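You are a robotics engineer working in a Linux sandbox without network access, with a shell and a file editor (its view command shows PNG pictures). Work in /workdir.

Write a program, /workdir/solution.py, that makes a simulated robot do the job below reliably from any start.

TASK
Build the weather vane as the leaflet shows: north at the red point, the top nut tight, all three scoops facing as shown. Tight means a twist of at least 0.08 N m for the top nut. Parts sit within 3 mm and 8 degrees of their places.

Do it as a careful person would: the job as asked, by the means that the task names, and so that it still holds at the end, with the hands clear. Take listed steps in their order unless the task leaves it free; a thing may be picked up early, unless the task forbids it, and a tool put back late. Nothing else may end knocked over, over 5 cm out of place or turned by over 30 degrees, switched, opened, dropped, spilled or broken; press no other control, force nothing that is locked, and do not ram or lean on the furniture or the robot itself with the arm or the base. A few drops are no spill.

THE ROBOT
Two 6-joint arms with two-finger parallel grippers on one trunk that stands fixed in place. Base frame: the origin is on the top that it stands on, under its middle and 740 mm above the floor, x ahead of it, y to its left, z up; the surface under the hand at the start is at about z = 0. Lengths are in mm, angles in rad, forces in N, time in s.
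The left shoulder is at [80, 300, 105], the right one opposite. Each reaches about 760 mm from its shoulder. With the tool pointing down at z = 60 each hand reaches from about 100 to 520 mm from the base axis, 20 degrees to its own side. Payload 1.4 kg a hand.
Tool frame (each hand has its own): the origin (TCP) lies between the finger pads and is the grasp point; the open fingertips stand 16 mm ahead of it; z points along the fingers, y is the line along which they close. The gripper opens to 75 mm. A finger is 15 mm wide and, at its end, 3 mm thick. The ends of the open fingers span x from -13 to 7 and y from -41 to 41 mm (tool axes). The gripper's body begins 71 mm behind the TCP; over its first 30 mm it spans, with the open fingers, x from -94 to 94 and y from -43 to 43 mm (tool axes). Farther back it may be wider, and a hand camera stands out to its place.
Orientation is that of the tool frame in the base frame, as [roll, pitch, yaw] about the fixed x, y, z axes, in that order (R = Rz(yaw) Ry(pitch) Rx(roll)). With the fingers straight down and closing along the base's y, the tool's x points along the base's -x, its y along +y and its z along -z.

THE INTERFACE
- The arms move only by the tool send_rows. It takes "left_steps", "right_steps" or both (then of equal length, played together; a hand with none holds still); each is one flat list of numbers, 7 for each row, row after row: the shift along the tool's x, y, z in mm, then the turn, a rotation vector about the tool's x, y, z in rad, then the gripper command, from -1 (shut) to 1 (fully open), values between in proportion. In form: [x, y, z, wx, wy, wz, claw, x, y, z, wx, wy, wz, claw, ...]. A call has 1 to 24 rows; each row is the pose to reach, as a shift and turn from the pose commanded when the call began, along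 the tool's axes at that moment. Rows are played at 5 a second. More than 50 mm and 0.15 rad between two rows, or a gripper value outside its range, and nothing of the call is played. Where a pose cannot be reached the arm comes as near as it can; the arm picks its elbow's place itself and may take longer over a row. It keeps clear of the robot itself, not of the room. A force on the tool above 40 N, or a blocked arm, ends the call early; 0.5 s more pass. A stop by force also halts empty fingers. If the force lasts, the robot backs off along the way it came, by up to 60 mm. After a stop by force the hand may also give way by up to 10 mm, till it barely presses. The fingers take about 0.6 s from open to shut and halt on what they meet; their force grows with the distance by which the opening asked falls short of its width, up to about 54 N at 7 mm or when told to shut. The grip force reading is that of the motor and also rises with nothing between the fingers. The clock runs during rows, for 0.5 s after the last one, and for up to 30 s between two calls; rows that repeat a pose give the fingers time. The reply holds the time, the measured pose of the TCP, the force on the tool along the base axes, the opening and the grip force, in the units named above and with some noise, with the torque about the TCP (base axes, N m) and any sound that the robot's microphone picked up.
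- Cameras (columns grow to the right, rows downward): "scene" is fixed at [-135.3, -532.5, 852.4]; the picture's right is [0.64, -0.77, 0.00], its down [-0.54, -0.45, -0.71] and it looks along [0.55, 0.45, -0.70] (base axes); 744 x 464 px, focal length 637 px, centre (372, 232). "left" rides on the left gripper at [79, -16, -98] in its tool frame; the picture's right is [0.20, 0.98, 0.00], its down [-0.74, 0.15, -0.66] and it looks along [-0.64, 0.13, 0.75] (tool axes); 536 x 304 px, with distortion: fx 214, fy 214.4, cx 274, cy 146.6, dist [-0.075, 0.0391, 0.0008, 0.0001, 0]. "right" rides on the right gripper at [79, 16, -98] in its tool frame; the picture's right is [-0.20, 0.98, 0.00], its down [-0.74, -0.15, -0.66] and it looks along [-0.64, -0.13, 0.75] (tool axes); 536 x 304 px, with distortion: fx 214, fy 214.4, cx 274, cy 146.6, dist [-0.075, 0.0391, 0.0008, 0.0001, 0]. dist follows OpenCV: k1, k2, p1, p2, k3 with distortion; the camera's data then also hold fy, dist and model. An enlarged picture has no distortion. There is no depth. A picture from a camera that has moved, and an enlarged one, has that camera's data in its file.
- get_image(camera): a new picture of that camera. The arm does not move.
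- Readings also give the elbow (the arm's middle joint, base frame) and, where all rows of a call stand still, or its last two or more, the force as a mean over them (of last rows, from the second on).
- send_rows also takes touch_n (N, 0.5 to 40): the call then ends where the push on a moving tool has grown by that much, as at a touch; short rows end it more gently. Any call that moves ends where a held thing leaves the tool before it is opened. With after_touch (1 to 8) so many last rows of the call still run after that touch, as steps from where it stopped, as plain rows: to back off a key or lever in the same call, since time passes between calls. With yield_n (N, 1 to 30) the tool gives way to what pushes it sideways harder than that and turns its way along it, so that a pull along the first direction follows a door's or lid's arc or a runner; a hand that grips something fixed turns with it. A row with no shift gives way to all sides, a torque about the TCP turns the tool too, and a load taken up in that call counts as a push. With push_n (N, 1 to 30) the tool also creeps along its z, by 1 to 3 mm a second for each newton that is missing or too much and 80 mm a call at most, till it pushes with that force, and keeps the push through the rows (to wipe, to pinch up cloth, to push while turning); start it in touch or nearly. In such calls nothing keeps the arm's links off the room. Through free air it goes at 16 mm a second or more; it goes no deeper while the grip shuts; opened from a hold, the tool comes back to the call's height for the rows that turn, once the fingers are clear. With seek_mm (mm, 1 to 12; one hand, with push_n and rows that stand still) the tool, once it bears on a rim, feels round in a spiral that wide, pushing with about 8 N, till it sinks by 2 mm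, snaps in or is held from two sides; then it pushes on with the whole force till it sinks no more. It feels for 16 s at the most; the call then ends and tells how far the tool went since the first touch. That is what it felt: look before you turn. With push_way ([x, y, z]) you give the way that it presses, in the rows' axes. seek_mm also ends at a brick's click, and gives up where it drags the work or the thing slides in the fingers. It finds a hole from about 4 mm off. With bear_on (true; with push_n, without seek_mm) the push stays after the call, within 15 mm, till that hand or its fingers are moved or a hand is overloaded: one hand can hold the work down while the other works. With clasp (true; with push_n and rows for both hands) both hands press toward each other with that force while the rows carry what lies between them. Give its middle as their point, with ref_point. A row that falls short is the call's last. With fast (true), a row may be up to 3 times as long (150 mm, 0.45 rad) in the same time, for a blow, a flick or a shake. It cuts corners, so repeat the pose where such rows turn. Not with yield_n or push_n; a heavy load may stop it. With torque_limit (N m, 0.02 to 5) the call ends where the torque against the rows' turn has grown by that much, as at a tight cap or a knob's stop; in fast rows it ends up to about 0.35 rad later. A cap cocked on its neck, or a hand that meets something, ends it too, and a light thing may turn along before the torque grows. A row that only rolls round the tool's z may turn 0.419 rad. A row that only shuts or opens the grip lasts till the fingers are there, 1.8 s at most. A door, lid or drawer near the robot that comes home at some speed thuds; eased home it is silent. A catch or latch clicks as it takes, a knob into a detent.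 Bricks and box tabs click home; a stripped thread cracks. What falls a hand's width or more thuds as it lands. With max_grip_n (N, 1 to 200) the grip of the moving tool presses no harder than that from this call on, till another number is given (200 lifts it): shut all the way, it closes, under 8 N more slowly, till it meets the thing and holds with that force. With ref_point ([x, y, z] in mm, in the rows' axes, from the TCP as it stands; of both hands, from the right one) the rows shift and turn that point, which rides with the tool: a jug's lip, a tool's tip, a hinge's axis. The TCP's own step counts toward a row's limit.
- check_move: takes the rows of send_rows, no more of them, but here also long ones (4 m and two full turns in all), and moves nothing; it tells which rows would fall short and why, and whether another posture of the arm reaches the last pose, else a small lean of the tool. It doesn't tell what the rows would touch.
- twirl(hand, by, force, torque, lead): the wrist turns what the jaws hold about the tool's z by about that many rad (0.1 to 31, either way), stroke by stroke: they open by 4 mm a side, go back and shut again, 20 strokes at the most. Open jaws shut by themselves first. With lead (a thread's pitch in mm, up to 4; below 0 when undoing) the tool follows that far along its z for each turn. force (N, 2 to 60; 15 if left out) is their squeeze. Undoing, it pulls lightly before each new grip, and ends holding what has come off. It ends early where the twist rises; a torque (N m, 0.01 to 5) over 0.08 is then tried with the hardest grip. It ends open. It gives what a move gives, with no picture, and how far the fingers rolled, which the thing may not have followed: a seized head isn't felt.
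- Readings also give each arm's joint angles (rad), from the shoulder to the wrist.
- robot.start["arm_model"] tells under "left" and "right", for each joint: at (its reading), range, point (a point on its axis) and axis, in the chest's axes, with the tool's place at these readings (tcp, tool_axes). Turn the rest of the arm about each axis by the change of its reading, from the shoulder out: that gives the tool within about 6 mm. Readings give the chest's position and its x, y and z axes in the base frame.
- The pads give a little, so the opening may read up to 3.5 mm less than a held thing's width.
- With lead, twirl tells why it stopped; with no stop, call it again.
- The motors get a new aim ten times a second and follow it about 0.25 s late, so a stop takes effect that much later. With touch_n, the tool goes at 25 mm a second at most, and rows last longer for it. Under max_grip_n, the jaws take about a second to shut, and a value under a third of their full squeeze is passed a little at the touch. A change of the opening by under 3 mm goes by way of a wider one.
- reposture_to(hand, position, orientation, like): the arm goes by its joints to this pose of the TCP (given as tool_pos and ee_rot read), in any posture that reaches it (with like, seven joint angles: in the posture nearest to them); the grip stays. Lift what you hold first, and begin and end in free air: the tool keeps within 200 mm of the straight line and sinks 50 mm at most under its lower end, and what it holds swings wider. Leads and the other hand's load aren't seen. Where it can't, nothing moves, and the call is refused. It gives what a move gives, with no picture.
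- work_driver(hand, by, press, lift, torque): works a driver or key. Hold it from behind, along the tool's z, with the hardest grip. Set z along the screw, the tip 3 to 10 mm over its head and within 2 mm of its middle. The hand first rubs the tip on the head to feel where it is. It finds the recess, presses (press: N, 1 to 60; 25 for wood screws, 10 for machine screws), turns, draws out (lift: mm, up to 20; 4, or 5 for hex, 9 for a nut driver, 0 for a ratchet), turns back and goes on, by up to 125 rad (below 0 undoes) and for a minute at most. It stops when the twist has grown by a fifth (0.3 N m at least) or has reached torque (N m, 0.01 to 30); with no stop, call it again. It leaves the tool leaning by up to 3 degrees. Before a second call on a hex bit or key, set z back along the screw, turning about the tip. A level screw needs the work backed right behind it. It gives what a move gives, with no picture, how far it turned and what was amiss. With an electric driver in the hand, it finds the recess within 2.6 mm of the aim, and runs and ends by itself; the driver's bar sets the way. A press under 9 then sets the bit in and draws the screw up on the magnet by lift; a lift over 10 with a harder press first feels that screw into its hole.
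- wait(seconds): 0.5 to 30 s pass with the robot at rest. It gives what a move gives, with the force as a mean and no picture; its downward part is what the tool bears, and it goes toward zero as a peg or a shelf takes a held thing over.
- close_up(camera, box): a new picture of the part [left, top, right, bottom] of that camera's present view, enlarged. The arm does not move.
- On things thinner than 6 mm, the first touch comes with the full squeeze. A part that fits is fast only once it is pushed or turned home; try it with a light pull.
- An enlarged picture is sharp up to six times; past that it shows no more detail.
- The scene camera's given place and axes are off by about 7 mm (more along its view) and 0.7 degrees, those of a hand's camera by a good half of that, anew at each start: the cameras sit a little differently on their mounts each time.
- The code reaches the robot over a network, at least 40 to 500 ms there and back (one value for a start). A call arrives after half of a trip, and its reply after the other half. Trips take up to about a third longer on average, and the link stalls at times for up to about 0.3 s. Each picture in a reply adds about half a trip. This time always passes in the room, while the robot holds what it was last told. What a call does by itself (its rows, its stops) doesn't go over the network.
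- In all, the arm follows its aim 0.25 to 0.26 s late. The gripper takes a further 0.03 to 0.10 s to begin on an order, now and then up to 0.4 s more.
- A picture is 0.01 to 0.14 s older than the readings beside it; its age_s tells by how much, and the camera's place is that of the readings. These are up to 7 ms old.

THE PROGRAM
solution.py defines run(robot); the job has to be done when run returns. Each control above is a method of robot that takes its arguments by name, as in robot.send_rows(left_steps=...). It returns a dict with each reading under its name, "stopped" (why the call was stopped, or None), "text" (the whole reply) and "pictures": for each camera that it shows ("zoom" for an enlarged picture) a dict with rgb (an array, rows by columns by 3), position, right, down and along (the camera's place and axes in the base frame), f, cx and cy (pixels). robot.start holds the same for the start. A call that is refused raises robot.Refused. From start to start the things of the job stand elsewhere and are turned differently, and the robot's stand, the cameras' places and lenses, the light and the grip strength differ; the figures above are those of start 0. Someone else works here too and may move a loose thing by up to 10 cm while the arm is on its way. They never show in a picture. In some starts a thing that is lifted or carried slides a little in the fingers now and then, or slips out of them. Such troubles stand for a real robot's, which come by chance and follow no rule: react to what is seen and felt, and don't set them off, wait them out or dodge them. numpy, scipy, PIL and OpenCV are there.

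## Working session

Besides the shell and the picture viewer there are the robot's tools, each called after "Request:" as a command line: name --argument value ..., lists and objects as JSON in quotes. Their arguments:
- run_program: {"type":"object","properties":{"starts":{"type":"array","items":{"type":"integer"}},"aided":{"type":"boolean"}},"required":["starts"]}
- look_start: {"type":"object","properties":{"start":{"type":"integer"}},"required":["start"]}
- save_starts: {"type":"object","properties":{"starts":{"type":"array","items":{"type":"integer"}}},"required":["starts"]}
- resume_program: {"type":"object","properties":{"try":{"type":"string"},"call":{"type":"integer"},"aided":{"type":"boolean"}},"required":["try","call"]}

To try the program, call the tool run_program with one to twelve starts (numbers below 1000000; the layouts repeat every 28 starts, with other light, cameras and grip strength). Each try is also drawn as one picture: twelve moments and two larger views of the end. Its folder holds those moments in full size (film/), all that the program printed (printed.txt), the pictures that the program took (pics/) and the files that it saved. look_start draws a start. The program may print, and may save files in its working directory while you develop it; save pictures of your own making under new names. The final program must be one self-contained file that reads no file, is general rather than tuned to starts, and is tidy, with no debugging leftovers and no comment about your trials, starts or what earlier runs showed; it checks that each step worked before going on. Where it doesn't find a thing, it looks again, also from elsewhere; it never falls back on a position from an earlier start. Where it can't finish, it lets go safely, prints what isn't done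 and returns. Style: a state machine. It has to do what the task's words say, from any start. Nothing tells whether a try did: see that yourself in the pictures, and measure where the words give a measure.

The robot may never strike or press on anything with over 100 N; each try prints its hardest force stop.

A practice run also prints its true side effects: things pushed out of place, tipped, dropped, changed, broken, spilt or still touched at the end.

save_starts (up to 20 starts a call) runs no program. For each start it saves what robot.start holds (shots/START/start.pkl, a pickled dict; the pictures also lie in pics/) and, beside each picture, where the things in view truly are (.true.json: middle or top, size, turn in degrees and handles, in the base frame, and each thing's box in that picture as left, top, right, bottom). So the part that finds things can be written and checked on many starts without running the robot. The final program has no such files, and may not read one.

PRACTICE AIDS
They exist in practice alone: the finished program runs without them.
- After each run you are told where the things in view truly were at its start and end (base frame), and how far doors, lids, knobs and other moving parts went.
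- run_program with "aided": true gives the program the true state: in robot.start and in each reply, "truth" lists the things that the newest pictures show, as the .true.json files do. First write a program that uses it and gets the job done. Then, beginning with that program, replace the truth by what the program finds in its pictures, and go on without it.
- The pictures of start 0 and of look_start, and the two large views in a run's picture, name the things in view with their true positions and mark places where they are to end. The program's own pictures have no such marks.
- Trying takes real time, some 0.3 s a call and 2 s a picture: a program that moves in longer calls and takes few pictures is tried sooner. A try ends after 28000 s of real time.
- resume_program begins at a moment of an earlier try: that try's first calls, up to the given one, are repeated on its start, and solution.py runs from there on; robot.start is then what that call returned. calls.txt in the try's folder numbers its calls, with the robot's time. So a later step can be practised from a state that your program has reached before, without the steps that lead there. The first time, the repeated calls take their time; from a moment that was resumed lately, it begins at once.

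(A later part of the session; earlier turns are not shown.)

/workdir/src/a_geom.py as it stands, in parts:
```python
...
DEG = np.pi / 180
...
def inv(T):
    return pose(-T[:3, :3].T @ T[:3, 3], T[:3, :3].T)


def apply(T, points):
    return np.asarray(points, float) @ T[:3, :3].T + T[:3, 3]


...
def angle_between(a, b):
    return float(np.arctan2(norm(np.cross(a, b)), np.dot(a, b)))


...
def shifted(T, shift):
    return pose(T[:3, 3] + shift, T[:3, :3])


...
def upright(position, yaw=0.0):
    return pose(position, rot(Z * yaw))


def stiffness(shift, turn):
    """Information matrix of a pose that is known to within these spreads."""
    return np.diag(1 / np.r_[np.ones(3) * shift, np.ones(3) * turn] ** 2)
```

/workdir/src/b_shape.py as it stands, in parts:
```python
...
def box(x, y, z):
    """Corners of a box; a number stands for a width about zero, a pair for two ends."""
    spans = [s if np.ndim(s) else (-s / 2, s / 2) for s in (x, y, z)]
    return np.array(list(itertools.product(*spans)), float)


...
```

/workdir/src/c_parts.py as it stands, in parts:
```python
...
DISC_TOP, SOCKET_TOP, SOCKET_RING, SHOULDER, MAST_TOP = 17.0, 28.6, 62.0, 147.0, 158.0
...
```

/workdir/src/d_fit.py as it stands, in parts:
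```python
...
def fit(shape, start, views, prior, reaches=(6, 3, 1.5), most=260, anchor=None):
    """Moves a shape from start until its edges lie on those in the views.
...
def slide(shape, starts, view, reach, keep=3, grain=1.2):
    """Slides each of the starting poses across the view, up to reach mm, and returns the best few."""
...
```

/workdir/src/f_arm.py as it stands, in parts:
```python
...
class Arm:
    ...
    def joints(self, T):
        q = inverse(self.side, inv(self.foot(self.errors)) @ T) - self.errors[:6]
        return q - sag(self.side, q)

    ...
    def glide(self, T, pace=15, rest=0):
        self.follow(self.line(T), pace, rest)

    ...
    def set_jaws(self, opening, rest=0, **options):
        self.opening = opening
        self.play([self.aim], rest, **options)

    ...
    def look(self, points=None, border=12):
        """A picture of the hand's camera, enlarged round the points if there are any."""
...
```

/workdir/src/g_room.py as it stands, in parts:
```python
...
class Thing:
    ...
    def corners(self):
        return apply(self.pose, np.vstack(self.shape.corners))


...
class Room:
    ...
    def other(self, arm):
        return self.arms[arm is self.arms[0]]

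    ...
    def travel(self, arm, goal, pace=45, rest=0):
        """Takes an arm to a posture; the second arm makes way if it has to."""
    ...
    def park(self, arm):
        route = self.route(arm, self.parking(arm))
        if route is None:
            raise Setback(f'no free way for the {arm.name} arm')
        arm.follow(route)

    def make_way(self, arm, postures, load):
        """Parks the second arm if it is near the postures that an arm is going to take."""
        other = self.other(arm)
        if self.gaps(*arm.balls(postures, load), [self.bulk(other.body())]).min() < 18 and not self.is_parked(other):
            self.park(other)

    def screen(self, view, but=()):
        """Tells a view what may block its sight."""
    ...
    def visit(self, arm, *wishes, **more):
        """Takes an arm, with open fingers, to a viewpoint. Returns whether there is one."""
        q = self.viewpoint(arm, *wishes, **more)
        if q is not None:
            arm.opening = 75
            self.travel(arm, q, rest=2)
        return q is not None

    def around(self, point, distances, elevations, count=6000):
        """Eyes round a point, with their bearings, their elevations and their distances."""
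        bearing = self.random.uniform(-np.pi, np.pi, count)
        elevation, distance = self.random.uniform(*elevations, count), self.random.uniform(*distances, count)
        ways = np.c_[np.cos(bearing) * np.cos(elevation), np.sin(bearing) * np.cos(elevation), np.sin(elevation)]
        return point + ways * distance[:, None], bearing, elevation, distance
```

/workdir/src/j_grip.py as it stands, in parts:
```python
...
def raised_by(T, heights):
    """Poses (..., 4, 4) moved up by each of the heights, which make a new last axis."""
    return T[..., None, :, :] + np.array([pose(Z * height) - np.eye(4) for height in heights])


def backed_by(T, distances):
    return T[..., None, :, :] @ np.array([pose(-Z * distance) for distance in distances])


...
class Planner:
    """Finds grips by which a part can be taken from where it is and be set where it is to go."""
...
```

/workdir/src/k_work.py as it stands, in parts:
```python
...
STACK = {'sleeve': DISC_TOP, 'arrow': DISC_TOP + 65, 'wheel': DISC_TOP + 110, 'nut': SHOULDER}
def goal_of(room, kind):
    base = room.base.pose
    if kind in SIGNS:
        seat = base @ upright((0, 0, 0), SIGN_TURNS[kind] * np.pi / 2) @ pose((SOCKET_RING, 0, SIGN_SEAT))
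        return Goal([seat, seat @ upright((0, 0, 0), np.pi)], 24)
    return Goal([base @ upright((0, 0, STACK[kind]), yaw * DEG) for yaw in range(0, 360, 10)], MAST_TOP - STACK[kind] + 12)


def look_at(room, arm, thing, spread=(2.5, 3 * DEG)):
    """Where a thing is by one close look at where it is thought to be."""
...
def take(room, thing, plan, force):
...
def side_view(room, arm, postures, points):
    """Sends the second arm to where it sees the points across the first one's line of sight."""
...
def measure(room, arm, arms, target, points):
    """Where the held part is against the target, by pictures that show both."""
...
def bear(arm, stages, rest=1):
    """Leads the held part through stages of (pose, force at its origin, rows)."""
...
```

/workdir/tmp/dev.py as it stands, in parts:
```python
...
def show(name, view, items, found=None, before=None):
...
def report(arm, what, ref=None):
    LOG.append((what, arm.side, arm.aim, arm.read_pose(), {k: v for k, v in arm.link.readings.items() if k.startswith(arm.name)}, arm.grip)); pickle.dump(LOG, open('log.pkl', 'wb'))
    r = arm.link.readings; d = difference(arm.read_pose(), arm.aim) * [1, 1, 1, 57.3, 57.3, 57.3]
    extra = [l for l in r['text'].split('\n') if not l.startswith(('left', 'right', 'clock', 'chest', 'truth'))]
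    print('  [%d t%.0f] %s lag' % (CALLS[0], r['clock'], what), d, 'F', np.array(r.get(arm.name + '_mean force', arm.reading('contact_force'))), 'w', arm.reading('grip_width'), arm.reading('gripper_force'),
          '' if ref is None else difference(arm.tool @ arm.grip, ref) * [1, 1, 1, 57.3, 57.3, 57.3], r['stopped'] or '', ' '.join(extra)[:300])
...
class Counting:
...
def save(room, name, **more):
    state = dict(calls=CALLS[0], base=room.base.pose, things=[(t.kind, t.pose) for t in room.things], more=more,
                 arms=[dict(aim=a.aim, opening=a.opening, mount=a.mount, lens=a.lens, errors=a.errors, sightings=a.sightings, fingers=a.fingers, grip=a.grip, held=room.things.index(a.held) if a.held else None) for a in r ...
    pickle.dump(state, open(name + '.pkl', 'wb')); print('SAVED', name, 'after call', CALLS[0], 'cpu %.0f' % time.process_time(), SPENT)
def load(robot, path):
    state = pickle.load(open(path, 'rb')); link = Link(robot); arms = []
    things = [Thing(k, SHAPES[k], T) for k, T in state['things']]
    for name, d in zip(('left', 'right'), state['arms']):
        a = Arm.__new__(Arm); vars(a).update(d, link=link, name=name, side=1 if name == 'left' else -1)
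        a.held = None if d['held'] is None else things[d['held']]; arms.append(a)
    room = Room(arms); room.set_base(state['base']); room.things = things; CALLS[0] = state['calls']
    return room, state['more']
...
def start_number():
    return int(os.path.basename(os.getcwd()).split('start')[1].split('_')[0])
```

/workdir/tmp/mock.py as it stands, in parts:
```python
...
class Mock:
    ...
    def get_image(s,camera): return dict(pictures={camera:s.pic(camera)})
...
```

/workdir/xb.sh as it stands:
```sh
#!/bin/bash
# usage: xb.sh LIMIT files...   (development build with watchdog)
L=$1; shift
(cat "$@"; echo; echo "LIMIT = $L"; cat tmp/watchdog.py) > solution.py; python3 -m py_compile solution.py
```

```bash
cd /workdir && cat src/g_room.py src/h_cal.py
```

```text
# ---------------------------------------------------------------- the room and ways through it

class Thing:
    def __init__(self, kind, shape, T=None):
        self.kind, self.shape, self.pose = kind, shape, T

    @property
    def centre(self):
        return apply(self.pose, self.shape.middle)

    @property
    def corners(self):
        return apply(self.pose, np.vstack(self.shape.corners))


class Cloud:
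    """Balls (x, y, z, radius) as an obstacle."""

    def __init__(self, balls):
        sizes = np.ceil(2 * np.log2(np.maximum(balls[:, 3], 4)))
        self.groups = [(cKDTree(balls[sizes == size, :3]), balls[sizes == size, 3].max()) for size in np.unique(sizes)]
        self.low, self.high = (balls[:, :3] - balls[:, 3:]).min(0), (balls[:, :3] + balls[:, 3:]).max(0)

    def gap(self, points, within):
        gap = np.linalg.norm(np.maximum(np.maximum(self.low - points, points - self.high), 0), axis=-1)
        near = gap < within
        if near.any():
            gap[near] = np.min([tree.query(points[near])[0] - radius for tree, radius in self.groups], 0)
        return gap


TRUNK = Block(box((-250, 55), 116, (0, 800)))
BOARD = box((-135, 215), 900, (-BOARD_TOP, 0))
RACKS = Shape([(box((RACK_X - 10, RACK_X + 10), span, (0, RACK_TOP)), 'wood') for span in ((150, 420), (-395, -165))]
              + [(lathe([(4, 0), (4, 20)], 12) + peg, 'wood') for peg in ((-60, 160, 0), (30, 270, 0))])
BYSTANDERS = [np.vstack([box((226, 450), (-80, 475), (-11, -11)), box((335, 450), (-80, 475), (270, 270))]),
              box((-25, 95), (455, 580), (-11, 12)), box((-20, 88), (468, 565), (0, 58))]
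HEADROOM = 82.0


class Room:
    """What stands where, and how far an arm keeps from it."""

    def __init__(self, arms):
        self.arms, self.things, self.base = arms, [], None
        self.fixtures = [Thing('trunk', TRUNK, np.eye(4))]
        self.random = np.random.default_rng(0)

    def set_base(self, T):
        """The racks, the leaflet and the ball's tray stand round the base on and by its board."""
        self.base = Thing('base', BASE, T)
        self.racks = Thing('racks', RACKS, T)
        blocks = [Thing('fixture', Block(corners), T) for corners in (BOARD, *BYSTANDERS)]
        self.fixtures = [self.fixtures[0], self.base, self.racks, *blocks]

    def floor(self, point):
        """Height of the board or the table under a point."""
        local = apply(inv(self.base.pose), point)
        return BOARD_TOP if np.all((local[:2] > BOARD.min(0)[:2]) & (local[:2] < BOARD.max(0)[:2])) else 0.0

    def other(self, arm):
        return self.arms[arm is self.arms[0]]

    def obstacles(self, arm=None, but=()):
        """All that stands about, and the second arm if the first is named."""
        held = [a.held for a in self.arms]
        found = [t for t in self.fixtures + self.things if t.pose is not None and t not in held and t not in but]
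        return found + ([self.bulk(self.other(arm).body())] if arm else [])

    @staticmethod
    def bulk(balls):
        return Thing('arm', Cloud(balls + [0, 0, 0, 10]), np.eye(4))

    @staticmethod
    def gaps(centres, radii, obstacles, within=30):
        """Least distance from the obstacles and from the table of each set of balls."""
        gap = np.minimum((centres[..., 2] - radii).min(1), within)
        low, high = (centres - radii[:, None]).min((0, 1)), (centres + radii[:, None]).max((0, 1))
        for thing in obstacles:
            if isinstance(thing.shape, Shape):
                outside = np.maximum(np.maximum(low - thing.centre, thing.centre - high), 0)
                if norm(outside) > norm(thing.shape.half) + within:
                    continue
            gap = np.minimum(gap, (thing.shape.gap(apply(inv(thing.pose), centres), radii + within) - radii).min(1))
        return gap

    def clearance(self, arm, q, load, obstacles, within=30):
        """How far the arm, in each posture, keeps from the obstacles and its hand from its own links."""
        centres, radii = arm.balls(q, load)
        hand, sizes = centres[:, :len(load):3], radii[:len(load):3]
        foot = np.maximum(np.linalg.norm(hand[..., :2] - [60, 300 * arm.side], axis=-1) - 62, hand[..., 2] - 165)
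        upper = np.linalg.norm(hand[:, :, None] - centres[:, None, -5:], axis=-1).min(2) - 55
        return np.minimum(self.gaps(centres, radii, obstacles, within), (np.minimum(foot, upper) - sizes).min(1))

    def route(self, arm, goal, margin=16):
        """Joint angles that take an arm to a posture, high above the loose things and clear of the rest."""
        start, load, obstacles = inverse(arm.side, arm.aim), arm.load(), self.obstacles(arm)
        levers = np.array([380, 400, 330, 220, 170, 110])

        def measures(q):
            centres, radii = arm.balls(q, load)
            return np.c_[self.clearance(arm, q, load, obstacles, margin + 2), (centres[..., 2] - radii).min(1)]

        ends = measures(np.array([start, goal])) - [1.5, 3]

        def free(vias):
            points = np.vstack([start, *vias, goal])
            way = np.r_[0, np.cumsum(np.linalg.norm(np.diff(points, axis=0) * levers, axis=1) + 1e-6)]
            for spacing in (110, 18):
                at = np.arange(spacing / 2, way[-1], spacing)
                if len(at):
                    q = np.stack([np.interp(at, way, column) for column in points.T], -1)
                    ramp = np.minimum(ends[0] + np.outer(at, [0.08, 0.25]), ends[1] + np.outer(way[-1] - at, [0.08, 0.25]))
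                    if np.any(measures(q) < np.minimum(ramp, [margin, HEADROOM])):
                        return False
            return True

        def raised(q, by):
            return np.clip(q + by * np.array([0, -1, -0.3, 0.3, 0, 0]), REACH_LOW, REACH_HIGH)

        def length(vias):
            return np.linalg.norm(np.diff(np.vstack([start, *vias, goal]), axis=0) * levers, axis=1).sum()

        options = [[]] + [[raised((start + goal) / 2, by)] for by in (0.1, 0.2, 0.35, 0.5, 0.7)]
        options += [[raised(start, a), raised(goal, b)] for a in (0.1, 0.25, 0.5, 0.8) for b in (0.1, 0.25, 0.5, 0.8)]
        for spread in np.linspace(0.1, 0.7, 160):
            vias = [q + self.random.normal(0, spread, 6) * [0.8, 0.6, 0.8, 0.8, 0.6, 0.6] for q in (start, goal)]
            options.append([raised(q, self.random.uniform(0, spread)) for q in vias])
        for vias in sorted(options, key=length):
            if free(vias):
                return np.vstack([*vias, goal])
        return None

    def travel(self, arm, goal, pace=45, rest=0):
        """Takes an arm to a posture; the second arm makes way if it has to."""
        route = self.route(arm, goal)
        if route is None and not self.is_parked(self.other(arm)):
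            self.park(self.other(arm))
            route = self.route(arm, goal)
        if route is None:
            raise Setback(f'no free way for the {arm.name} arm')
        arm.follow(route, pace, rest)

    @staticmethod
    def parking(arm):
        return np.array([0.45 * arm.side, -0.35, 1.6, 1.1, 0, 0])

    def is_parked(self, arm):
        return np.abs(arm.q - self.parking(arm)).max() < 0.1

    def park(self, arm):
        route = self.route(arm, self.parking(arm))
        if route is None:
            raise Setback(f'no free way for the {arm.name} arm')
        arm.follow(route)

    def make_way(self, arm, postures, load):
        """Parks the second arm if it is near the postures that an arm is going to take."""
        other = self.other(arm)
        if self.gaps(*arm.balls(postures, load), [self.bulk(other.body())]).min() < 18 and not self.is_parked(other):
            self.park(other)

    def screen(self, view, but=()):
        """Tells a view what may block its sight."""
        things = [t for t in self.obstacles(but=but) if isinstance(t.shape, Shape)]
        view.blockers = [(t.shape, t.pose, 0.5) for t in things]
        view.blockers += [(a.held.shape, a.tool @ a.grip, 0.5) for a in self.arms if a.held and a.held not in but]
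        view.balls = np.vstack([a.body(load=hand_balls(a.side, a.reading('grip_width'))) for a in self.arms])
        view.balls = view.balls[np.linalg.norm(view.balls[:, :3] - view.eye, axis=1) > view.balls[:, 3] + 3]
        return view

    def viewpoint(self, arm, points, eyes, costs, busy=None, margin=20, taste=None):
        """The posture that puts an arm's camera at the cheapest of the eyes from which the points are in sight.

        busy are the balls of the second arm where it is going to be; taste gives the cost of postures.
        """
        count, camera = len(eyes), arm.camera()
        aslant = np.c_[self.random.uniform(-0.6, 0.6, count), self.random.uniform(-0.45, -0.1, count), np.ones(count)]
        sight = unit(points.mean(0) - eyes)
        across = np.cross(Z, sight) + self.random.normal(0, 0.8, (count, 3))

        def triad(first, second):
            third = unit(np.cross(first, second))
            return np.stack([first, np.cross(third, first), third], -1)

        tools = np.tile(np.eye(4), (count, 1, 1))
        tools[:, :3, :3] = triad(sight, across) @ triad(unit(aslant) @ camera[:3, :3].T, Y).transpose(0, 2, 1)
        tools[:, :3, 3] = eyes - tools[:, :3, :3] @ camera[:3, 3]
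        q = arm.joints(tools)
        good = comfort(q) > 0.02
        q, tools, eyes = q[good], tools[good], eyes[good]
        blind = arm.blind((points - eyes[:, None]) @ (tools[:, :3, :3] @ camera[:3, :3]))
        plain = costs[good] + 0.12 * np.linalg.norm(q - arm.q, axis=1) + (taste(q) if taste else 0)
        order = np.argsort(plain + 4 * blind.mean(1))
        busy = self.other(arm).body() if busy is None else busy
        obstacles, load = self.obstacles() + [self.bulk(busy)], arm.load(75)
        solid = [t for t in self.obstacles() if isinstance(t.shape, Shape)]
        best, best_cost, tried = None, np.inf, 0
        for first in range(0, min(len(order), 1200), 30):
            batch = order[first:first + 30]
            if tried > 80 or plain[batch[0]] + 4 * blind[batch[0]].mean() > best_cost:
                break
            batch = batch[self.clearance(arm, q[batch], load[-45:], obstacles, margin + 1) > margin]
            for i in batch[self.clearance(arm, q[batch], load, obstacles, margin + 1) > margin] if len(batch) else ():
                hidden, tried = blind[i] | behind_balls(busy, eyes[i], points), tried + 1
                for thing in solid:
                    back = inv(thing.pose)
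                    hidden |= thing.shape.hides(apply(back, eyes[i]), apply(back, points), -0.5)
                if plain[i] + 4 * hidden.mean() < best_cost:
                    best, best_cost = q[i], plain[i] + 4 * hidden.mean()
        return best

    def visit(self, arm, *wishes, **more):
        """Takes an arm, with open fingers, to a viewpoint. Returns whether there is one."""
        q = self.viewpoint(arm, *wishes, **more)
        if q is not None:
            arm.opening = 75
            self.travel(arm, q, rest=2)
        return q is not None

    def around(self, point, distances, elevations, count=6000):
        """Eyes round a point, with their bearings, their elevations and their distances."""
        bearing = self.random.uniform(-np.pi, np.pi, count)
        elevation, distance = self.random.uniform(*elevations, count), self.random.uniform(*distances, count)
        ways = np.c_[np.cos(bearing) * np.cos(elevation), np.sin(bearing) * np.cos(elevation), np.sin(elevation)]
        return point + ways * distance[:, None], bearing, elevation, distance


# ---------------------------------------------------------------- finding the base and calibrating on it

def whitener(info, shift, turn):
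    """Turns the misfit of a pose into units of its spread, which is at least shift and turn."""
    spread = np.linalg.inv(info + stiffness(50, 0.5)) + np.linalg.inv(stiffness(shift, turn))
    return np.linalg.cholesky(np.linalg.inv(spread)).T


def sight_fingers(room, arm):
    """Measures where an arm's camera sits by looking at its open fingers."""
    shape = finger_shape(arm.reading('grip_width'))
    view = arm.look(apply(arm.tool, box((-10, 10), 90, (-25, 16))), 20)
    view.pose = arm.mount
    found = fit(shape, np.eye(4), [view], stiffness(3, 0.3 * DEG), (8, 5, 3, 2))
    if found.score > 0.45:
        arm.fingers = inv(arm.mount) @ found.pose, whitener(found.info + stiffness(9, 0.3 * DEG), 0.6, 1)


def fit_base(view, guesses, reach):
    """The base as one view shows it, wherever that puts it."""
    best = Fit(guesses[0])
    for start in slide(BASE, guesses, view, reach, 3, 2.0):
        found = fit(BASE, start.pose, [view], stiffness(15, 4 * DEG), (10, 6, 3, 1.5, 1.2))
        best = max(best, found, key=lambda f: f.score)
        if best.score > 0.6:
            break
    return best


def redness(view, points):
    colours = view.sample(view.log, view.project(points)[None])[0]
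    return float(np.median(colours @ CONTRAST['red']))


def search_base(view):
    """Looks for the base all over the space in front of the robot, and for the red point on it."""
    found = []
    for x, y in itertools.product((230, 330, 430), range(-200, 301, 100)):
        guesses = [upright((x, y, BOARD_TOP), yaw * DEG) for yaw in range(-40, 41, 10)]
        if view.sees(apply(guesses[0], ring(60, DISC_TOP, 8))).all():
            found += slide(BASE, guesses, view, 65, 1, 3.0)
    best = Fit(np.eye(4))
    for start in sorted(found, key=lambda f: -f.score)[:3]:
        sizes = [shifted(start.pose, (start.pose[:3, 3] - view.eye) * share) for share in (-0.06, 0, 0.06)]
        best = max(best, fit_base(view, sizes, 15), key=lambda f: f.score)
    ways = [best.pose @ upright((0, 0, 0), k * np.pi / 2) for k in range(4)]
    reds = np.array([redness(view, apply(T, box((20, 32), 6, (DISC_TOP, DISC_TOP)))) for T in ways])
    if best.score < 0.42 or reds.max() < np.median(reds) + 0.15:
        return None
    return Fit(ways[reds.argmax()], best.score, best.info)


def note_base(arm, view, found):
    arm.sightings.append((arm.q, inv(view.pose) @ found.pose, whitener(found.info, 0.3, 0.12 * DEG)))


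def calibrate(room, base):
    """Fits the errors of both arms, and the place of the base, to all that the cameras have seen."""
    def misfits(values):
        place, out = upright((*values[:2], BOARD_TOP), values[2]), []
        for arm, scaled in zip(room.arms, values[3:].reshape(2, -1)):
            errors = USUAL_ERRORS + SPREADS * scaled
            camera = arm.camera(errors)
            out.append(scaled)
            if arm.fingers:
                out.append(arm.fingers[1] @ difference(camera @ arm.fingers[0], np.eye(4)))
            if arm.sightings:
                q, seen, weights = (np.array(column) for column in zip(*arm.sightings))
                T = arm.tool_at(q, errors) @ camera @ seen
                turns = Rotation.from_matrix(T[:, :3, :3] @ place[:3, :3].T).as_rotvec()
                out.append(np.einsum('nij,nj->ni', weights, np.c_[T[:, :3, 3] - place[:3, 3], turns]).ravel())
        return np.concatenate(out)

    start = np.concatenate([base[:2, 3], [azimuth(base[:3, 0])]] + [(a.errors - USUAL_ERRORS) / SPREADS for a in room.arms])
    values = least_squares(misfits, start, loss='soft_l1', f_scale=2, max_nfev=25, ftol=1e-3).x
    for arm, scaled in zip(room.arms, values[3:].reshape(2, -1)):
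        arm.errors = USUAL_ERRORS + SPREADS * scaled
    room.set_base(upright((*values[:2], BOARD_TOP), values[2]))


def find_base(room):
    """Raises both arms and looks down from one place after another until the base is found."""
    for arm in room.arms:
        room.park(arm)
        sight_fingers(room, arm)
    room.fixtures.append(Thing('unknown', Block(np.vstack([box((150, 900), 1600, (0, 175)), box((600, 900), 1600, (0, 300))])), np.eye(4)))
    for attempt, y in enumerate((60, 30, 200, -120, 100, 0)):
        arm, middle = room.arms[attempt % 2], np.array([300, y, 30.0])
        eyes, _, elevation, _ = room.around(middle, (340, 420), (45 * DEG, 80 * DEG))
        if room.visit(arm, middle + grid(200, 300), eyes, -elevation, margin=25):
            view = room.screen(arm.look())
            found = search_base(view)
            if found:
                note_base(arm, view, found)
                return calibrate(room, found.pose)
    raise Setback('the base was not found')


def learn_arm(room, arm, count=6):
    """Looks at the base in postures that differ as much as they can, to learn the arm's errors."""
    tried = [q for q, _, _ in arm.sightings]

    def sameness(q):
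        return -np.min([np.linalg.norm((q - old) * [1, 1, 1, 1, 0.8, 0.6], axis=1) for old in tried or [arm.q]], 0)

    for _ in range(2 * count):
        if len(arm.sightings) >= count:
            return
        base = room.base.pose
        points = apply(base, np.vstack([ring(80, DISC_TOP + 1, 12), [[0, 0, MAST_TOP + 1]]]))
        eyes, _, _, distance = room.around(base[:3, 3] + 50 * Z, (210, 330), (20 * DEG, 70 * DEG))
        sure = len(arm.sightings) > 1
        if not room.visit(arm, points, eyes, distance / 400, margin=22 if sure else 29, taste=sameness if sure else None):
            continue
        tried.append(arm.q)
        view = room.screen(arm.look(points, 10 if sure else 30), [room.base])
        turns = (0,) if sure else (-5 * DEG, 0, 5 * DEG)
        sight = base[:3, 3] - view.eye
        guesses = [shifted(turned_about(base, base[:3, 3], unit(sight) * turn), sight * share)
                   for turn in turns for share in ((0,) if sure else (-0.04, 0, 0.04))]
        found = fit_base(view, guesses, 15 if sure else 45)
        print('base', arm.name, round(found.score, 2), difference(found.pose, base) * [1, 1, 1, 57, 57, 57])
        if found.score > 0.42:
            note_base(arm, view, found)
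            calibrate(room, base)
    if len(arm.sightings) < 3:
        raise Setback(f'the {arm.name} camera does not find the base')
```

```bash
cd /workdir && cat src/j_grip.py src/k_work.py tmp/x2.py tmp/mock.py tmp/mt.py tmp/lib.py tmp/watchdog.py
```

```text
# ---------------------------------------------------------------- choosing a grip

SIGNS = ('south', 'north', 'west', 'east')
BACK_OFF = 48.0


def grip_table(kind):
    """Tool poses in a part's frame that grip it, with the part's width between the pads and a cost."""
    rows = []

    def add(turn, point, width, cost, depths):
        for depth, extra in depths:
            rows.append((pose(point, turn) @ pose((3, 0, -depth)), width, cost + extra))

    def lean_turn(heading, lean):
        return leaning((0, 0, 0), heading * DEG, lean * DEG)[:3, :3]

    if kind in SIGNS:
        for heading, lean in itertools.product((90, 270), range(-90, 91, 10)):
            add(lean_turn(heading, lean), (0, 0, 33), 5, abs(lean - 10) / 90, ((6, 0), (11, 0.3)))
        for heading, lean in itertools.product((0, 180), range(-100, 101, 10)):
            add(lean_turn(heading, lean), (0, 0, 31), 34, 1.2 + abs(lean) / 200, ((7, 0), (11, 0.2), (13, 0.5)))
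    elif kind == 'scoop':
        for spin, lean in itertools.product(range(-75, 76, 15), range(-180, 180, 15)):
            for flip in (0, 180):
                turn = rot(X * spin * DEG) @ lean_turn(180, lean) @ rot(Z * flip * DEG)
                cost = abs(spin) / 70 + 0.3 * bool(flip) + abs(lean - 55) / 200
                add(turn, (-1.5, 0, 0), 40, cost, ((6, 0), (10, 0.4)))
    else:
        width, heights, ideal = {'sleeve': (18, ((55, 0), (44, 0.4)), 45), 'arrow': (19, ((33, 0), (27, 0.3)), 35),
                                 'wheel': (24, ((13, 0), (15.5, 0.3), (18, 0.9)), 30), 'nut': (26, ((11, 0),), 35)}[kind]
        for heading, lean, (height, cost) in itertools.product(range(0, 360, 15), range(-20, 121, 10), heights):
            add(lean_turn(heading, lean), (0, 0, height), width, cost + abs(lean - ideal) / 80, ((6, 0), (10.5, 0.3)))
    poses, widths, costs = (np.array(column) for column in zip(*rows))
    good = np.ones(len(poses), bool)
    for width in np.unique(widths):
        for spare, back in ((3, 0), (14, 0), (14, 12), (14, 25)):
            balls, some = hand_balls(0, width + spare), good & (widths == width)
            centres = (balls[:, :3] - back * Z) @ poses[some, :3, :3].transpose(0, 2, 1) + poses[some, None, :3, 3]
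            good[some] = (SHAPES[kind].gap(centres, balls[:, 3] + 1) - balls[:, 3]).min(1) > 0.8
    return poses[good], widths[good], costs[good]


grip_table = functools.lru_cache(grip_table)


def raised_by(T, heights):
    """Poses (..., 4, 4) moved up by each of the heights, which make a new last axis."""
    return T[..., None, :, :] + np.array([pose(Z * height) - np.eye(4) for height in heights])


def backed_by(T, distances):
    return T[..., None, :, :] @ np.array([pose(-Z * distance) for distance in distances])


def strain(q):
    """The cost of a row of postures (..., n, 6): none where all joints are well inside their ranges."""
    spare = comfort(q).min(-1)
    return np.where(spare > 0, 1.5 * np.maximum(1 - spare / 0.22, 0) ** 2 + 0.1 * np.abs(q[..., 0, 4]), np.inf)


def squeeze(gap, least):
    """The cost of passing an obstacle at this distance."""
    return np.where(gap > least, 1.5 * np.maximum(1 - (gap - least) / 8, 0) ** 2, np.inf)


class Goal:
    """Poses that are equally good for a part, and how far above them its way down begins."""

    def __init__(self, poses, rise, costs=0.0):
        self.poses, self.rise = np.array(poses), rise
        self.costs = np.zeros(len(self.poses)) + costs


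class Plan:
    def __init__(self, arm, grip, width, spare, goal, cost):
        self.arm, self.grip, self.width, self.spare, self.goal, self.cost = arm, grip, width, spare, goal, cost


class Planner:
    """Finds grips by which a part can be taken from where it is and be set where it is to go."""

    def __init__(self, room, thing):
        self.room, self.thing = room, thing
        self.grips, self.widths, self.costs = grip_table(thing.kind)
        self.obstacles = room.obstacles(but=[thing])

    def taking(self, arm, tools):
        return arm.joints(np.concatenate([backed_by(tools, (0, 12, 28, BACK_OFF)), raised_by(tools, (20,))], -3))

    def setting(self, arm, tools, rise):
        heights = np.linspace(0, rise, int(rise / 30) + 2)
        return arm.joints(np.concatenate([backed_by(tools, (0, 15, 35)), raised_by(tools, heights[1:])], -3))

    def room_to_take(self, arm, q, width):
        """The cost of the room round the open fingers, and how much wider than the part they open."""
        best = np.inf, 0
        for spare, extra in ((24, 0), (14, 0.3), (8, 0.9)):
            gap = self.room.clearance(arm, q, hand_balls(arm.side, width + spare), self.obstacles, 10)
            best = min(best, (extra + float(squeeze(gap.min(), 1.0)), spare))
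            if best[0] <= extra + 0.3:
                break
        return best

    def room_to_set(self, arm, q, width):
        gap = self.room.clearance(arm, q, hand_balls(arm.side, width + 9), self.obstacles, 10)
        return float(squeeze(gap.min(), 1.0))

    def plan(self, start, goal, arms, extra=0.0, effort=500):
        """The cheapest plan from a start pose to a goal, or None; extra is a cost for each arm and grip."""
        pairs, postures = [], {}
        for a, arm in enumerate(arms):
            take = self.taking(arm, start @ self.grips)
            costs = self.costs + strain(take) + (np.zeros((len(arms), len(self.grips))) + extra)[a]
            some = np.nonzero(np.isfinite(costs))[0]
            tools = goal.poses[None] @ self.grips[some, None]
            ends = arm.joints(raised_by(tools, (0, goal.rise)))
            total = costs[some, None] + goal.costs + strain(ends) + 0.15 * np.abs(ends[..., 0, 5])
            pairs += [(total[i, k], a, some[i], k) for i, k in zip(*np.nonzero(np.isfinite(total)))]
            postures[a] = take
        best, taken, checks = None, {}, 0
        for cost, a, i, k in sorted(pairs):
            if checks > effort or (best and best.cost <= cost + 0.1):
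                break
            if (a, i) not in taken:
                taken[a, i], checks = self.room_to_take(arms[a], postures[a][i], self.widths[i]), checks + 1
            cost += taken[a, i][0]
            if cost < (best.cost - 0.1 if best else np.inf):
                q, checks = self.setting(arms[a], goal.poses[k] @ self.grips[i], goal.rise), checks + 1
                cost += self.room_to_set(arms[a], q, self.widths[i]) if comfort(q).min() > 0 else np.inf
                if cost < (best.cost if best else np.inf):
                    best = Plan(arms[a], self.grips[i], self.widths[i], taken[a, i][1], goal.poses[k], cost)
        return best


# ---------------------------------------------------------------- taking and setting down

SIGN_TURNS = {'north': 0, 'west': 1, 'south': 2, 'east': 3}
SIGN_SEAT = DISC_TOP
STACK = {'sleeve': DISC_TOP, 'arrow': DISC_TOP + 65, 'wheel': DISC_TOP + 110, 'nut': SHOULDER}


def goal_of(room, kind):
    base = room.base.pose
    if kind in SIGNS:
        seat = base @ upright((0, 0, 0), SIGN_TURNS[kind] * np.pi / 2) @ pose((SOCKET_RING, 0, SIGN_SEAT))
        return Goal([seat, seat @ upright((0, 0, 0), np.pi)], 24)
    return Goal([base @ upright((0, 0, STACK[kind]), yaw * DEG) for yaw in range(0, 360, 10)], MAST_TOP - STACK[kind] + 12)


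def look_at(room, arm, thing, spread=(2.5, 3 * DEG)):
    """Where a thing is by one close look at where it is thought to be."""
    view = room.screen(arm.look(thing.corners), [thing])
    starts = [Fit(thing.pose)] + slide(thing.shape, [thing.pose], view, 10, 1, 0.7)
    found = max((fit(thing.shape, start.pose, [view], stiffness(*spread), (4, 2.5, 1.5, 1), anchor=thing.pose)
                 for start in starts), key=lambda f: f.score)
    show('look ' + thing.kind, view, [(thing.shape, found.pose)], found, thing.pose)
    return found


def grip_prior(arm, shift=2.0, turn=3 * DEG):
    """Information on a held part's pose: the pads fix it in three ways and leave three open."""
    loose = arm.held.kind == 'scoop'
    R = np.kron(np.eye(2), arm.tool[:3, :3])
    return R @ stiffness([shift, 1.0, shift], [turn if loose else 0.7 * DEG, turn, turn if loose else 0.7 * DEG]) @ R.T


def look_in_hand(room, arm):
    thing = arm.held
    thing.pose = arm.tool @ arm.grip
    view = room.screen(arm.look(thing.corners), [thing])
    thing.pose = arm.tool @ arm.grip
    found = fit(thing.shape, thing.pose, [view], grip_prior(arm), (4, 2.5, 1.5, 1))
    show('hand ' + thing.kind, view, [(thing.shape, found.pose)], found, thing.pose)
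    arm.grip = inv(arm.tool) @ found.pose
    return found


def take(room, thing, plan, force):
    arm = plan.arm
    arm.opening = plan.width + plan.spare
    q = arm.joints(backed_by(thing.pose @ plan.grip, (0, BACK_OFF)))
    room.make_way(arm, q, arm.load())
    room.travel(arm, q[1], rest=1)
    thing.pose = look_at(room, arm, thing).pose
    tool = thing.pose @ plan.grip
    arm.glide(backed_by(tool, [25])[0], 20)
    arm.glide(tool, 8, 1)
    arm.settle(tool, 1.2)
    arm.set_jaws(0, 2, max_grip_n=force)
    report(arm, 'shut')
    slip = difference(inv(tool) @ arm.tool, np.eye(4)) * [1, 0, 1, 0, 1, 0]
    arm.held, arm.grip = thing, inv(plan.grip @ nudged(np.eye(4), slip))
    arm.glide(shifted(arm.tool, 20 * thing.pose[:3, 2] if thing.kind in SIGNS else 20 * Z), 5)
    report(arm, 'lifted')
    look_in_hand(room, arm)


def side_view(room, arm, postures, points):
    """Sends the second arm to where it sees the points across the first one's line of sight."""
    helper = room.other(arm)
    middle = points.mean(0)
    own = azimuth((arm.tool_at(postures[0]) @ arm.camera())[:3, 3] - middle)
    eyes, bearing, elevation, distance = room.around(middle, (150, 330), (5 * DEG, 50 * DEG))
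    costs = 1.5 * np.cos(bearing - own) ** 2 + distance / 400 + np.abs(elevation - 20 * DEG)
    return room.visit(helper, points, eyes, costs, arm.body(postures, hand_balls(arm.side, arm.reading('grip_width') + 4)), 18)


def measure(room, arm, arms, target, points):
    """Where the held part is against the target, by pictures that show both."""
    thing, views = arm.held, [a.look(points) for a in arms]
    thing.pose = arm.tool @ arm.grip
    for view in views:
        room.screen(view, [target])
        found = fit(target.shape, target.pose, [view], stiffness(1.0, 0.15 * DEG), (3, 2, 1.2, 0.8))
        show('anchor', view, [(target.shape, found.pose)], found, target.pose)
        if found.score > 0.3:
            view.pose = target.pose @ inv(found.pose) @ view.pose
        room.screen(view, [thing])
    found = fit(thing.shape, thing.pose, views, grip_prior(arm), (4, 2.5, 1.5, 1, 0.8))
    for view in views:
        show('held', view, [(thing.shape, found.pose)], found, thing.pose)
    arm.grip = inv(arm.tool) @ found.pose
    return found


def bear(arm, stages, rest=1):
    """Leads the held part through stages of (pose, force at its origin, rows)."""
    rows, (before, push, _) = [], stages[0]
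    for T, force, count in stages[1:]:
        step = difference(T, before)
        for share in np.arange(1, count + 1) / count:
            P = nudged(before, step * share)
            rows.append(arm.pressing(P @ inv(arm.grip), P[:3, 3], push + share * (force - push)))
        before, push = T, force
    return arm.play(rows, rest)

def run(robot):
    robot = Counting(robot); room, more = load(robot, '/workdir/runs/009_start0/above_south.pkl'); seat = more['seat']
    arm = room.arms[0]; arms = room.arms[::-1]; points = apply(seat, box(20, 40, (0, 62)))
    report(arm, 'start', seat)
    out = unit((seat[:3, 3] - room.base.pose[:3, 3]) * [1, 1, 0]); side = np.cross(Z, out); side *= np.sign(side @ arm.tool[:3, 0])
    tilt = np.cross(Z, out) * 7 * DEG + np.cross(Z, side) * 5 * DEG
    mouth = shifted(seat, 12 * Z)
    def part(share, shift): return shifted(turned_about(mouth, mouth[:3, 3], tilt * share), shift)
    def row(share, shift, force):
        P = part(share, shift); return arm.pressing(P @ inv(arm.grip), P[:3, 3], force)
    def ramp(a, b, n):
        arm.play([row(*[x + (y - x) * (k + 1) / n for x, y in zip(a, b)]) for k in range(n)], 2)
    off = -1.6 * out - 2.2 * side; O = np.zeros(3)
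    A = (0, 3 * Z, O); B = (1, off + 4 * Z, O); C = (1, off + 0.3 * Z, -2.5 * Z); D = (1, -0.5 * Z, -2.5 * Z + 1.2 * out + 1.2 * side)
    E = (0.5, -2.5 * Z, -3 * Z + 0.8 * out + 0.8 * side); F = (0, -5 * Z, -3 * Z + 0.3 * out + 0.3 * side); G = (0, -12 * Z, -3 * Z); H = (0, -12 * Z, -8 * Z); I = (0, -12 * Z, -15 * Z)
    for name, a, b, n in (('tilt', A, B, 5), ('touch', B, C, 5), ('sweep', C, D, 8), ('half', D, E, 5), ('straight', E, F, 5), ('down', F, G, 6), ('push8', G, H, 4), ('push15', H, I, 4)):
        ramp(a, b, n); report(arm, name, seat)
        if name in ('touch', 'sweep', 'straight', 'push15'):
            v = arms[0].look(apply(seat, box(16, 30, (5, 25))), 4); show(name, v, [])
            v = arms[1].look(apply(seat, box(16, 30, (5, 25))), 4); show(name, v, [])
    J = (0, -12 * Z, O); ramp(I, J, 4); report(arm, 'relax', seat)
    K = (0, -12 * Z, 3 * Z); ramp(J, K, 4); report(arm, 'pull', seat)
    ramp(K, G, 4); report(arm, 'back', seat)
    ramp(G, J, 4); report(arm, 'relax', seat)
    thing = arm.held
    arm.set_jaws(14, 1); arm.held = None; thing.pose = seat; report(arm, 'open')
    arm.play([shifted(arm.aim, 20 * Z), shifted(arm.aim, 40 * Z)], 4); report(arm, 'up')
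    for a in arms:
        found = look_at(room, a, thing)
import pickle,json,sys,numpy as np
from scipy.spatial.transform import Rotation as Ro
class Mock:
    class Refused(Exception): pass
    def __init__(s,n):
        s.start=pickle.load(open(f'/workdir/shots/{n}/start.pkl','rb')); s.r=dict(s.start,text='',stopped=None); s.n=0; s.rows=0; s.pics=0
        s.M={h:np.linalg.inv(s.T(h))@s.C(s.start['pictures'][h]) for h in('left','right')}
    def T(s,h):
        T=np.eye(4); T[:3,:3]=Ro.from_euler('xyz',s.r[h+'_ee_rot']).as_matrix(); T[:3,3]=s.r[h+'_tool_pos']; return T
    def C(s,p):
        T=np.eye(4); T[:3]=np.c_[p['right'],p['down'],p['along'],p['position']]; return T
    def send_rows(s,**k):
        s.n+=1
        for h in('left','right'):
            if h+'_steps' in k:
                rows=np.array(k[h+'_steps']).reshape(-1,7); a=np.vstack([np.zeros(7),rows]); s.rows+=len(rows)
                R=Ro.from_rotvec(a[:,3:6]); f=3 if k.get('fast') else 1
                assert len(rows)<=24 and np.linalg.norm(np.diff(a[:,:3],axis=0),axis=1).max()<50*f and (R[1:]*R[:-1].inv()).magnitude().max()<0.15*f and np.isfinite(rows).all()
                R=Ro.from_euler('xyz',s.r[h+'_ee_rot']); s.r=dict(s.r,clock=s.r['clock']+len(rows)/5+0.5)
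                s.r[h+'_tool_pos']=list(s.r[h+'_tool_pos']+R.apply(rows[-1,:3])); s.r[h+'_ee_rot']=list((R*Ro.from_rotvec(rows[-1,3:6])).as_euler('xyz'))
                s.r[h+'_grip_width']=37.5*(1+rows[-1,6])
        return s.r
    def pic(s,h):
        s.pics+=1; C=s.T(h)@s.M[h]; p=dict(s.start['pictures'][h]); p.pop('dist')
        return dict(p,right=C[:3,0],down=C[:3,1],along=C[:3,2],position=C[:3,3])
    def close_up(s,camera,box): return dict(pictures=dict(zoom=s.pic(camera)))
    def get_image(s,camera): return dict(pictures={camera:s.pic(camera)})
    def wait(s,seconds): return s.r
import sys; sys.path[:0]=['/workdir/tmp','/workdir']
import solution as S, numpy as np
from mock import Mock
n=S.start_number(); b=[t for t in S.all_truth(n) if 'base' in t['name']][0]['centre']; B=S.upright((b[0],b[1],11))
S.search_base=lambda v:S.Fit(B,.7,S.stiffness(.3,.002))
S.fit_base=lambda v,g,r:S.Fit(B,.7,S.stiffness(.3,.002))
S.fit=lambda sh,st,*a,anchor=None,**k:S.Fit(st if anchor is None else anchor,.7,S.stiffness(.3,.002))
S.show=lambda *a,**k:None; S.report=lambda *a,**k:None
m=Mock(n); S.run(m); print(m.n,m.rows,m.pics,m.r['clock'])
import pickle,glob,sys,json,time
for _f in sorted(glob.glob('/workdir/src/*.py')): exec(compile(open(_f).read(),_f,'exec'))
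np.set_printoptions(precision=2,suppress=True,linewidth=170)
def rd(r,h): return pose(r[h+'_tool_pos'],Rotation.from_euler('xyz',r[h+'_ee_rot']).as_matrix())
def draw(view,items,k=1,gamma=0.7):
    im=cv2.resize((255*(view.rgb/255.)**gamma).astype(np.uint8),None,fx=k,fy=k,interpolation=cv2.INTER_CUBIC)
    for sh,T,*c in items:
        t=Trace(sh,T,view,None,2000)
        if t.count:
            for p in t.pixels: cv2.circle(im,tuple(np.round(((p+.5)*k-.5)*16).astype(int)),10,c[0] if c else (0,255,0),-1,cv2.LINE_AA,4)
    return im
def mosaic(ims,n,f='/workdir/tmp/a.png'):
    h=max(i.shape[0] for i in ims);w=max(i.shape[1] for i in ims)
    ims=[np.pad(i,((0,h-i.shape[0]),(0,w-i.shape[1]),(0,0))) for i in ims]
    while len(ims)%n: ims.append(ims[0]*0)
    cv2.imwrite(f,np.vstack([np.hstack(ims[i:i+n]) for i in range(0,len(ims),n)])[:,:,::-1])

ALL={**SHAPES,'base':BASE,'racks':RACKS}
def dbg(run,i):
    name,d,items,before=pickle.load(open(f'/workdir/runs/{run}/dbg/{i:03d}.pkl','rb'))
    v=View.__new__(View); vars(v).update(d); v.blockers=[(ALL[k],T,m) for k,T,m in v.blockers if k]
    v.log=np.log(cv2.GaussianBlur(v.rgb.astype(np.float32),(0,0),0.7)+14)
    return v,[(ALL[k],T) for k,T in items],before
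def crop(v,items,k=3,w=180,h=200,g=0.7):
    im=draw(v,items,k,g); c=v.project(apply(items[0][1],items[0][0].middle)); x=int(np.clip(c[0]-w/2,0,v.size[0]-w)); y=int(np.clip(c[1]-h/2,0,v.size[1]-h))
    return im[y*k:(y+h)*k,x*k:(x+w)*k]


# ---- development only: wall-clock watchdog
def _guard(seconds):
    import os, sys, threading, time, ctypes, traceback
    ident = threading.get_ident()
    def watch():
        threading.Event().wait(seconds)
        print('WATCHDOG'); traceback.print_stack(sys._current_frames()[ident], file=sys.stdout); sys.stdout.flush()
        ctypes.pythonapi.PyThreadState_SetAsyncExc(ctypes.c_ulong(ident), ctypes.py_object(KeyboardInterrupt))
        threading.Event().wait(30)
        os._exit(3)
    threading.Thread(target=watch, daemon=True).start()
_inner_run = run
def run(robot):
    _guard(LIMIT)
    return _inner_run(robot)
```

```bash
cd /workdir && cat > tmp/x4.py <<'EOF'

def truth_of(reply, *names):
    return [(t['name'], t['centre'], t['yaw']) for t in reply.get('truth', []) if any(n in t['name'] for n in names)]

def thread_on(room, kind, force=20):
    O = np.zeros(3)
    thing = [t for t in room.things if t.kind == kind][0]
    goal = goal_of(room, kind)
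    if kind == 'wheel':
        arm = room.arms[1]; room.park(room.other(arm)); eyes, _, elevation, distance = room.around(thing.centre, (220, 300), (40 * DEG, 80 * DEG))
        room.visit(arm, thing.corners[::6] + 30 * Z, eyes, distance / 400); T = thing.pose
        view = room.screen(arm.look(thing.corners, 30), [thing])
        st = slide(thing.shape, [T @ upright(O, k * 6 * DEG) for k in range(20)], view, 30, 3)
        found = max((fit(thing.shape, s.pose, [view], stiffness(4, 5 * DEG)) for s in st), key=lambda f: f.score)
        show('wheel', view, [(thing.shape, found.pose)], found, thing.pose); thing.pose = found.pose
    plan = Planner(room, thing).plan(thing.pose, goal, room.arms); arm = plan.arm
    print(kind, arm.name, 'cost', plan.cost, 'lean', angle_between(plan.grip[:3, 2], -Z) / DEG)
    take(room, thing, plan, force)
    seat = plan.goal; top = MAST_TOP - STACK[kind]
    q = arm.joints(raised_by(seat @ inv(arm.grip), (top + 10, top / 2, 0)))
    room.make_way(arm, q, arm.load()); room.travel(arm, q[0])
    points = apply(seat, box(16, 16, (top - 15, top + 25)))
    arms = [room.other(arm), arm] if side_view(room, arm, q, points) else [arm]
    points = apply(seat, box(24, 24, (top - 50, top + 40)))
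    measure(room, arm, arms, room.base, points)
    at = lambda h: shifted(seat, h * Z)
    arm.glide(at(top + 3) @ inv(arm.grip), 4, 2); report(arm, 'above', at(top))
    measure(room, arm, arms, room.base, points)
    last = [(at(top + 3), O, 0)]
    def go(name, *stages):
        bear(arm, [last[0], *stages], 2); last[0] = stages[-1]; report(arm, name, at(0))
        return (arm.tool @ arm.grip)[2, 3] - at(top)[2, 3]
    if kind == 'wheel':
        go('tip', (at(top - 2), O, 5), (at(top - 4), -0.8 * Z, 3))
        go('thread', (at(top - 12), -0.5 * Z, 5), (at(top - 14), -1 * Z, 4))
        go('slide', (at(2), -0.5 * Z, 8))
        go('seat', (at(0), -2 * Z, 4)); go('relax', (at(0), O, 3))
        arm.set_jaws(plan.width + 9, 1); arm.held = None; thing.pose = seat
        arm.glide(backed_by(arm.tool, [35])[0])
        for a in arms: found = look_at(room, a, thing)
        thing.pose = found.pose
    else:
        for h in (top - 1, top - 3, top - 6):
            go('down', (at(h), -1.5 * Z, 4))
            show('nut', arms[0].look(apply(seat, box(30, 30, (-5, 35))), 4), [])
    return arm, arms, thing, seat

def run(robot):
    robot = Counting(robot); n = start_number(); room, more = load(robot, '/workdir/runs/012_start%d/done_arrow.pkl' % n)
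    thread_on(room, 'wheel'); save(room, 'done_wheel')
    arm, arms, thing, seat = thread_on(room, 'nut', 15)
    save(room, 'nut_on', seat=seat, arm=arm.side)
    print(truth_of(robot._r.get_image(camera=arms[0].name), 'nut', 'wheel'))
EOF
./xb.sh 1200 src/*.py tmp/dev.py tmp/x4.py && ls tmp | head -50; cat tmp/mo.py; python3 - <<'EOF'
import pickle
d=pickle.load(open('/workdir/shots/0/start.pkl','rb')); print(d.keys()); print(d['text'][-600:])
EOF
head -c 900 shots/0/pics/000_scene.true.json
```

```text
a.png
b.png
cal.pkl
calan.py
calfit.pkl
calfit.py
collect1.py
dev.py
dim2.py
dims.py
fing.py
fing2.out
fing2.py
kin0.py
leaf.py
lib.py
m0.png
m12.png
m18.png
m24.png
m6.png
m_start0
m_start13
m_start3
m_start5
mo.py
mock.py
models0.py
mt.py
offl.py
p_start12.png
p_start15.png
p_start18.png
p_start27.png
t1.py
watchdog.py
x1.py
x2.py
x3.py
x4.py
x_cal.py
import sys,glob,cv2,numpy as np
run=sys.argv[1]; n=int(sys.argv[2]); k=float(sys.argv[3])
ids=[]
for a in sys.argv[4:]:
    if '-' in a: x,y=a.split('-'); ids+=range(int(x),int(y)+1)
    else: ids.append(int(a))
ims=[cv2.imread(f'runs/{run}/dbg/{i:03d}.jpg') for i in ids]; ims=[cv2.resize(cv2.resize(i,(536,304)),None,fx=k,fy=k,interpolation=cv2.INTER_AREA if k<1 else cv2.INTER_CUBIC) for i in ims if i is not None]
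while len(ims)%n: ims.append(ims[0]*0)
cv2.imwrite('tmp/a.png',np.vstack([np.hstack(ims[i:i+n]) for i in range(0,len(ims),n)]))
dict_keys(['stopped', 'text', 'clock', 'left_tool_pos', 'left_ee_rot', 'left_contact_force', 'left_wrist_torque', 'left_grip_width', 'left_gripper_force', 'left_joint angles', 'left_elbow', 'right_tool_pos', 'right_ee_rot', 'right_contact_force', 'right_wrist_torque', 'right_grip_width', 'right_gripper_force', 'right_joint angles', 'right_elbow', 'chest position', 'chest axes', 'pictures', 'arm_model'])
-0.8, 0.4]
left_wrist_torque: [0.02, 0.03, -0.02]
left_grip_width: 74.9
left_gripper_force: 0.1
left_joint angles: [0.009, 0.438, 0.0, 1.323, 1.395, 1.567, 0.009]
left_elbow: [192.1, 299.0, 344.1]
right_tool_pos: [394.7, -297.0, 122.7]
right_ee_rot: [3.138, -0.031, 3.14]
right_contact_force: [0.0, -0.1, -0.2]
right_wrist_torque: [0.02, -0.01, 0.01]
right_grip_width: 74.9
right_gripper_force: 0.1
right_joint angles: [0.007, 0.449, 0.0, 1.288, 1.436, 1.567, 0.009]
right_elbow: [195.0, -299.1, 343.0]
chest position: [0.0, 0.1, 105.0]
chest axes: [[1.0, 0.0, 0.0], [0.0, 1.0, 0.0], [0.0, 0.0, 1.0]]
{"time_s": 0.0, "things": [{"name": "north sign", "centre": [465.0, 250.0, 38.0], "size": [34.0, 5.0, 46.0], "yaw": -90.0, "tilt": 0, "foot_top_z": [15.0, 61.0], "box": [259, 166, 274, 187]}, {"name": "east sign", "centre": [465.0, 390.0, 38.0], "size": [34.0, 5.0, 46.0], "yaw": -90.0, "tilt": 0, "foot_top_z": [15.0, 61.0], "box": [213, 139, 228, 158]}, {"name": "south sign", "centre": [465.0, 180.0, 38.0], "size": [34.0, 5.0, 46.0], "yaw": -90.0, "tilt": 0, "foot_top_z": [15.0, 61.0], "box": [284, 181, 300, 202]}, {"name": "west sign", "centre": [465.0, 320.0, 38.0], "size": [34.0, 5.0, 46.0], "yaw": -90.0, "tilt": 0, "foot_top_z": [15.0, 61.0], "box": [238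, 156, 250, 172]}, {"name": "mast sleeve", "centre": [369.0, 196.0, 44.0], "size": [18.0, 18.0, 65.0], "yaw": -12.0, "tilt": 0, "foot_top_z": [11.0, 76.0], "box": [241, 198, 256, 230]}, {"name": "wind arrow", "centre": [186.0, 103.0, 
```

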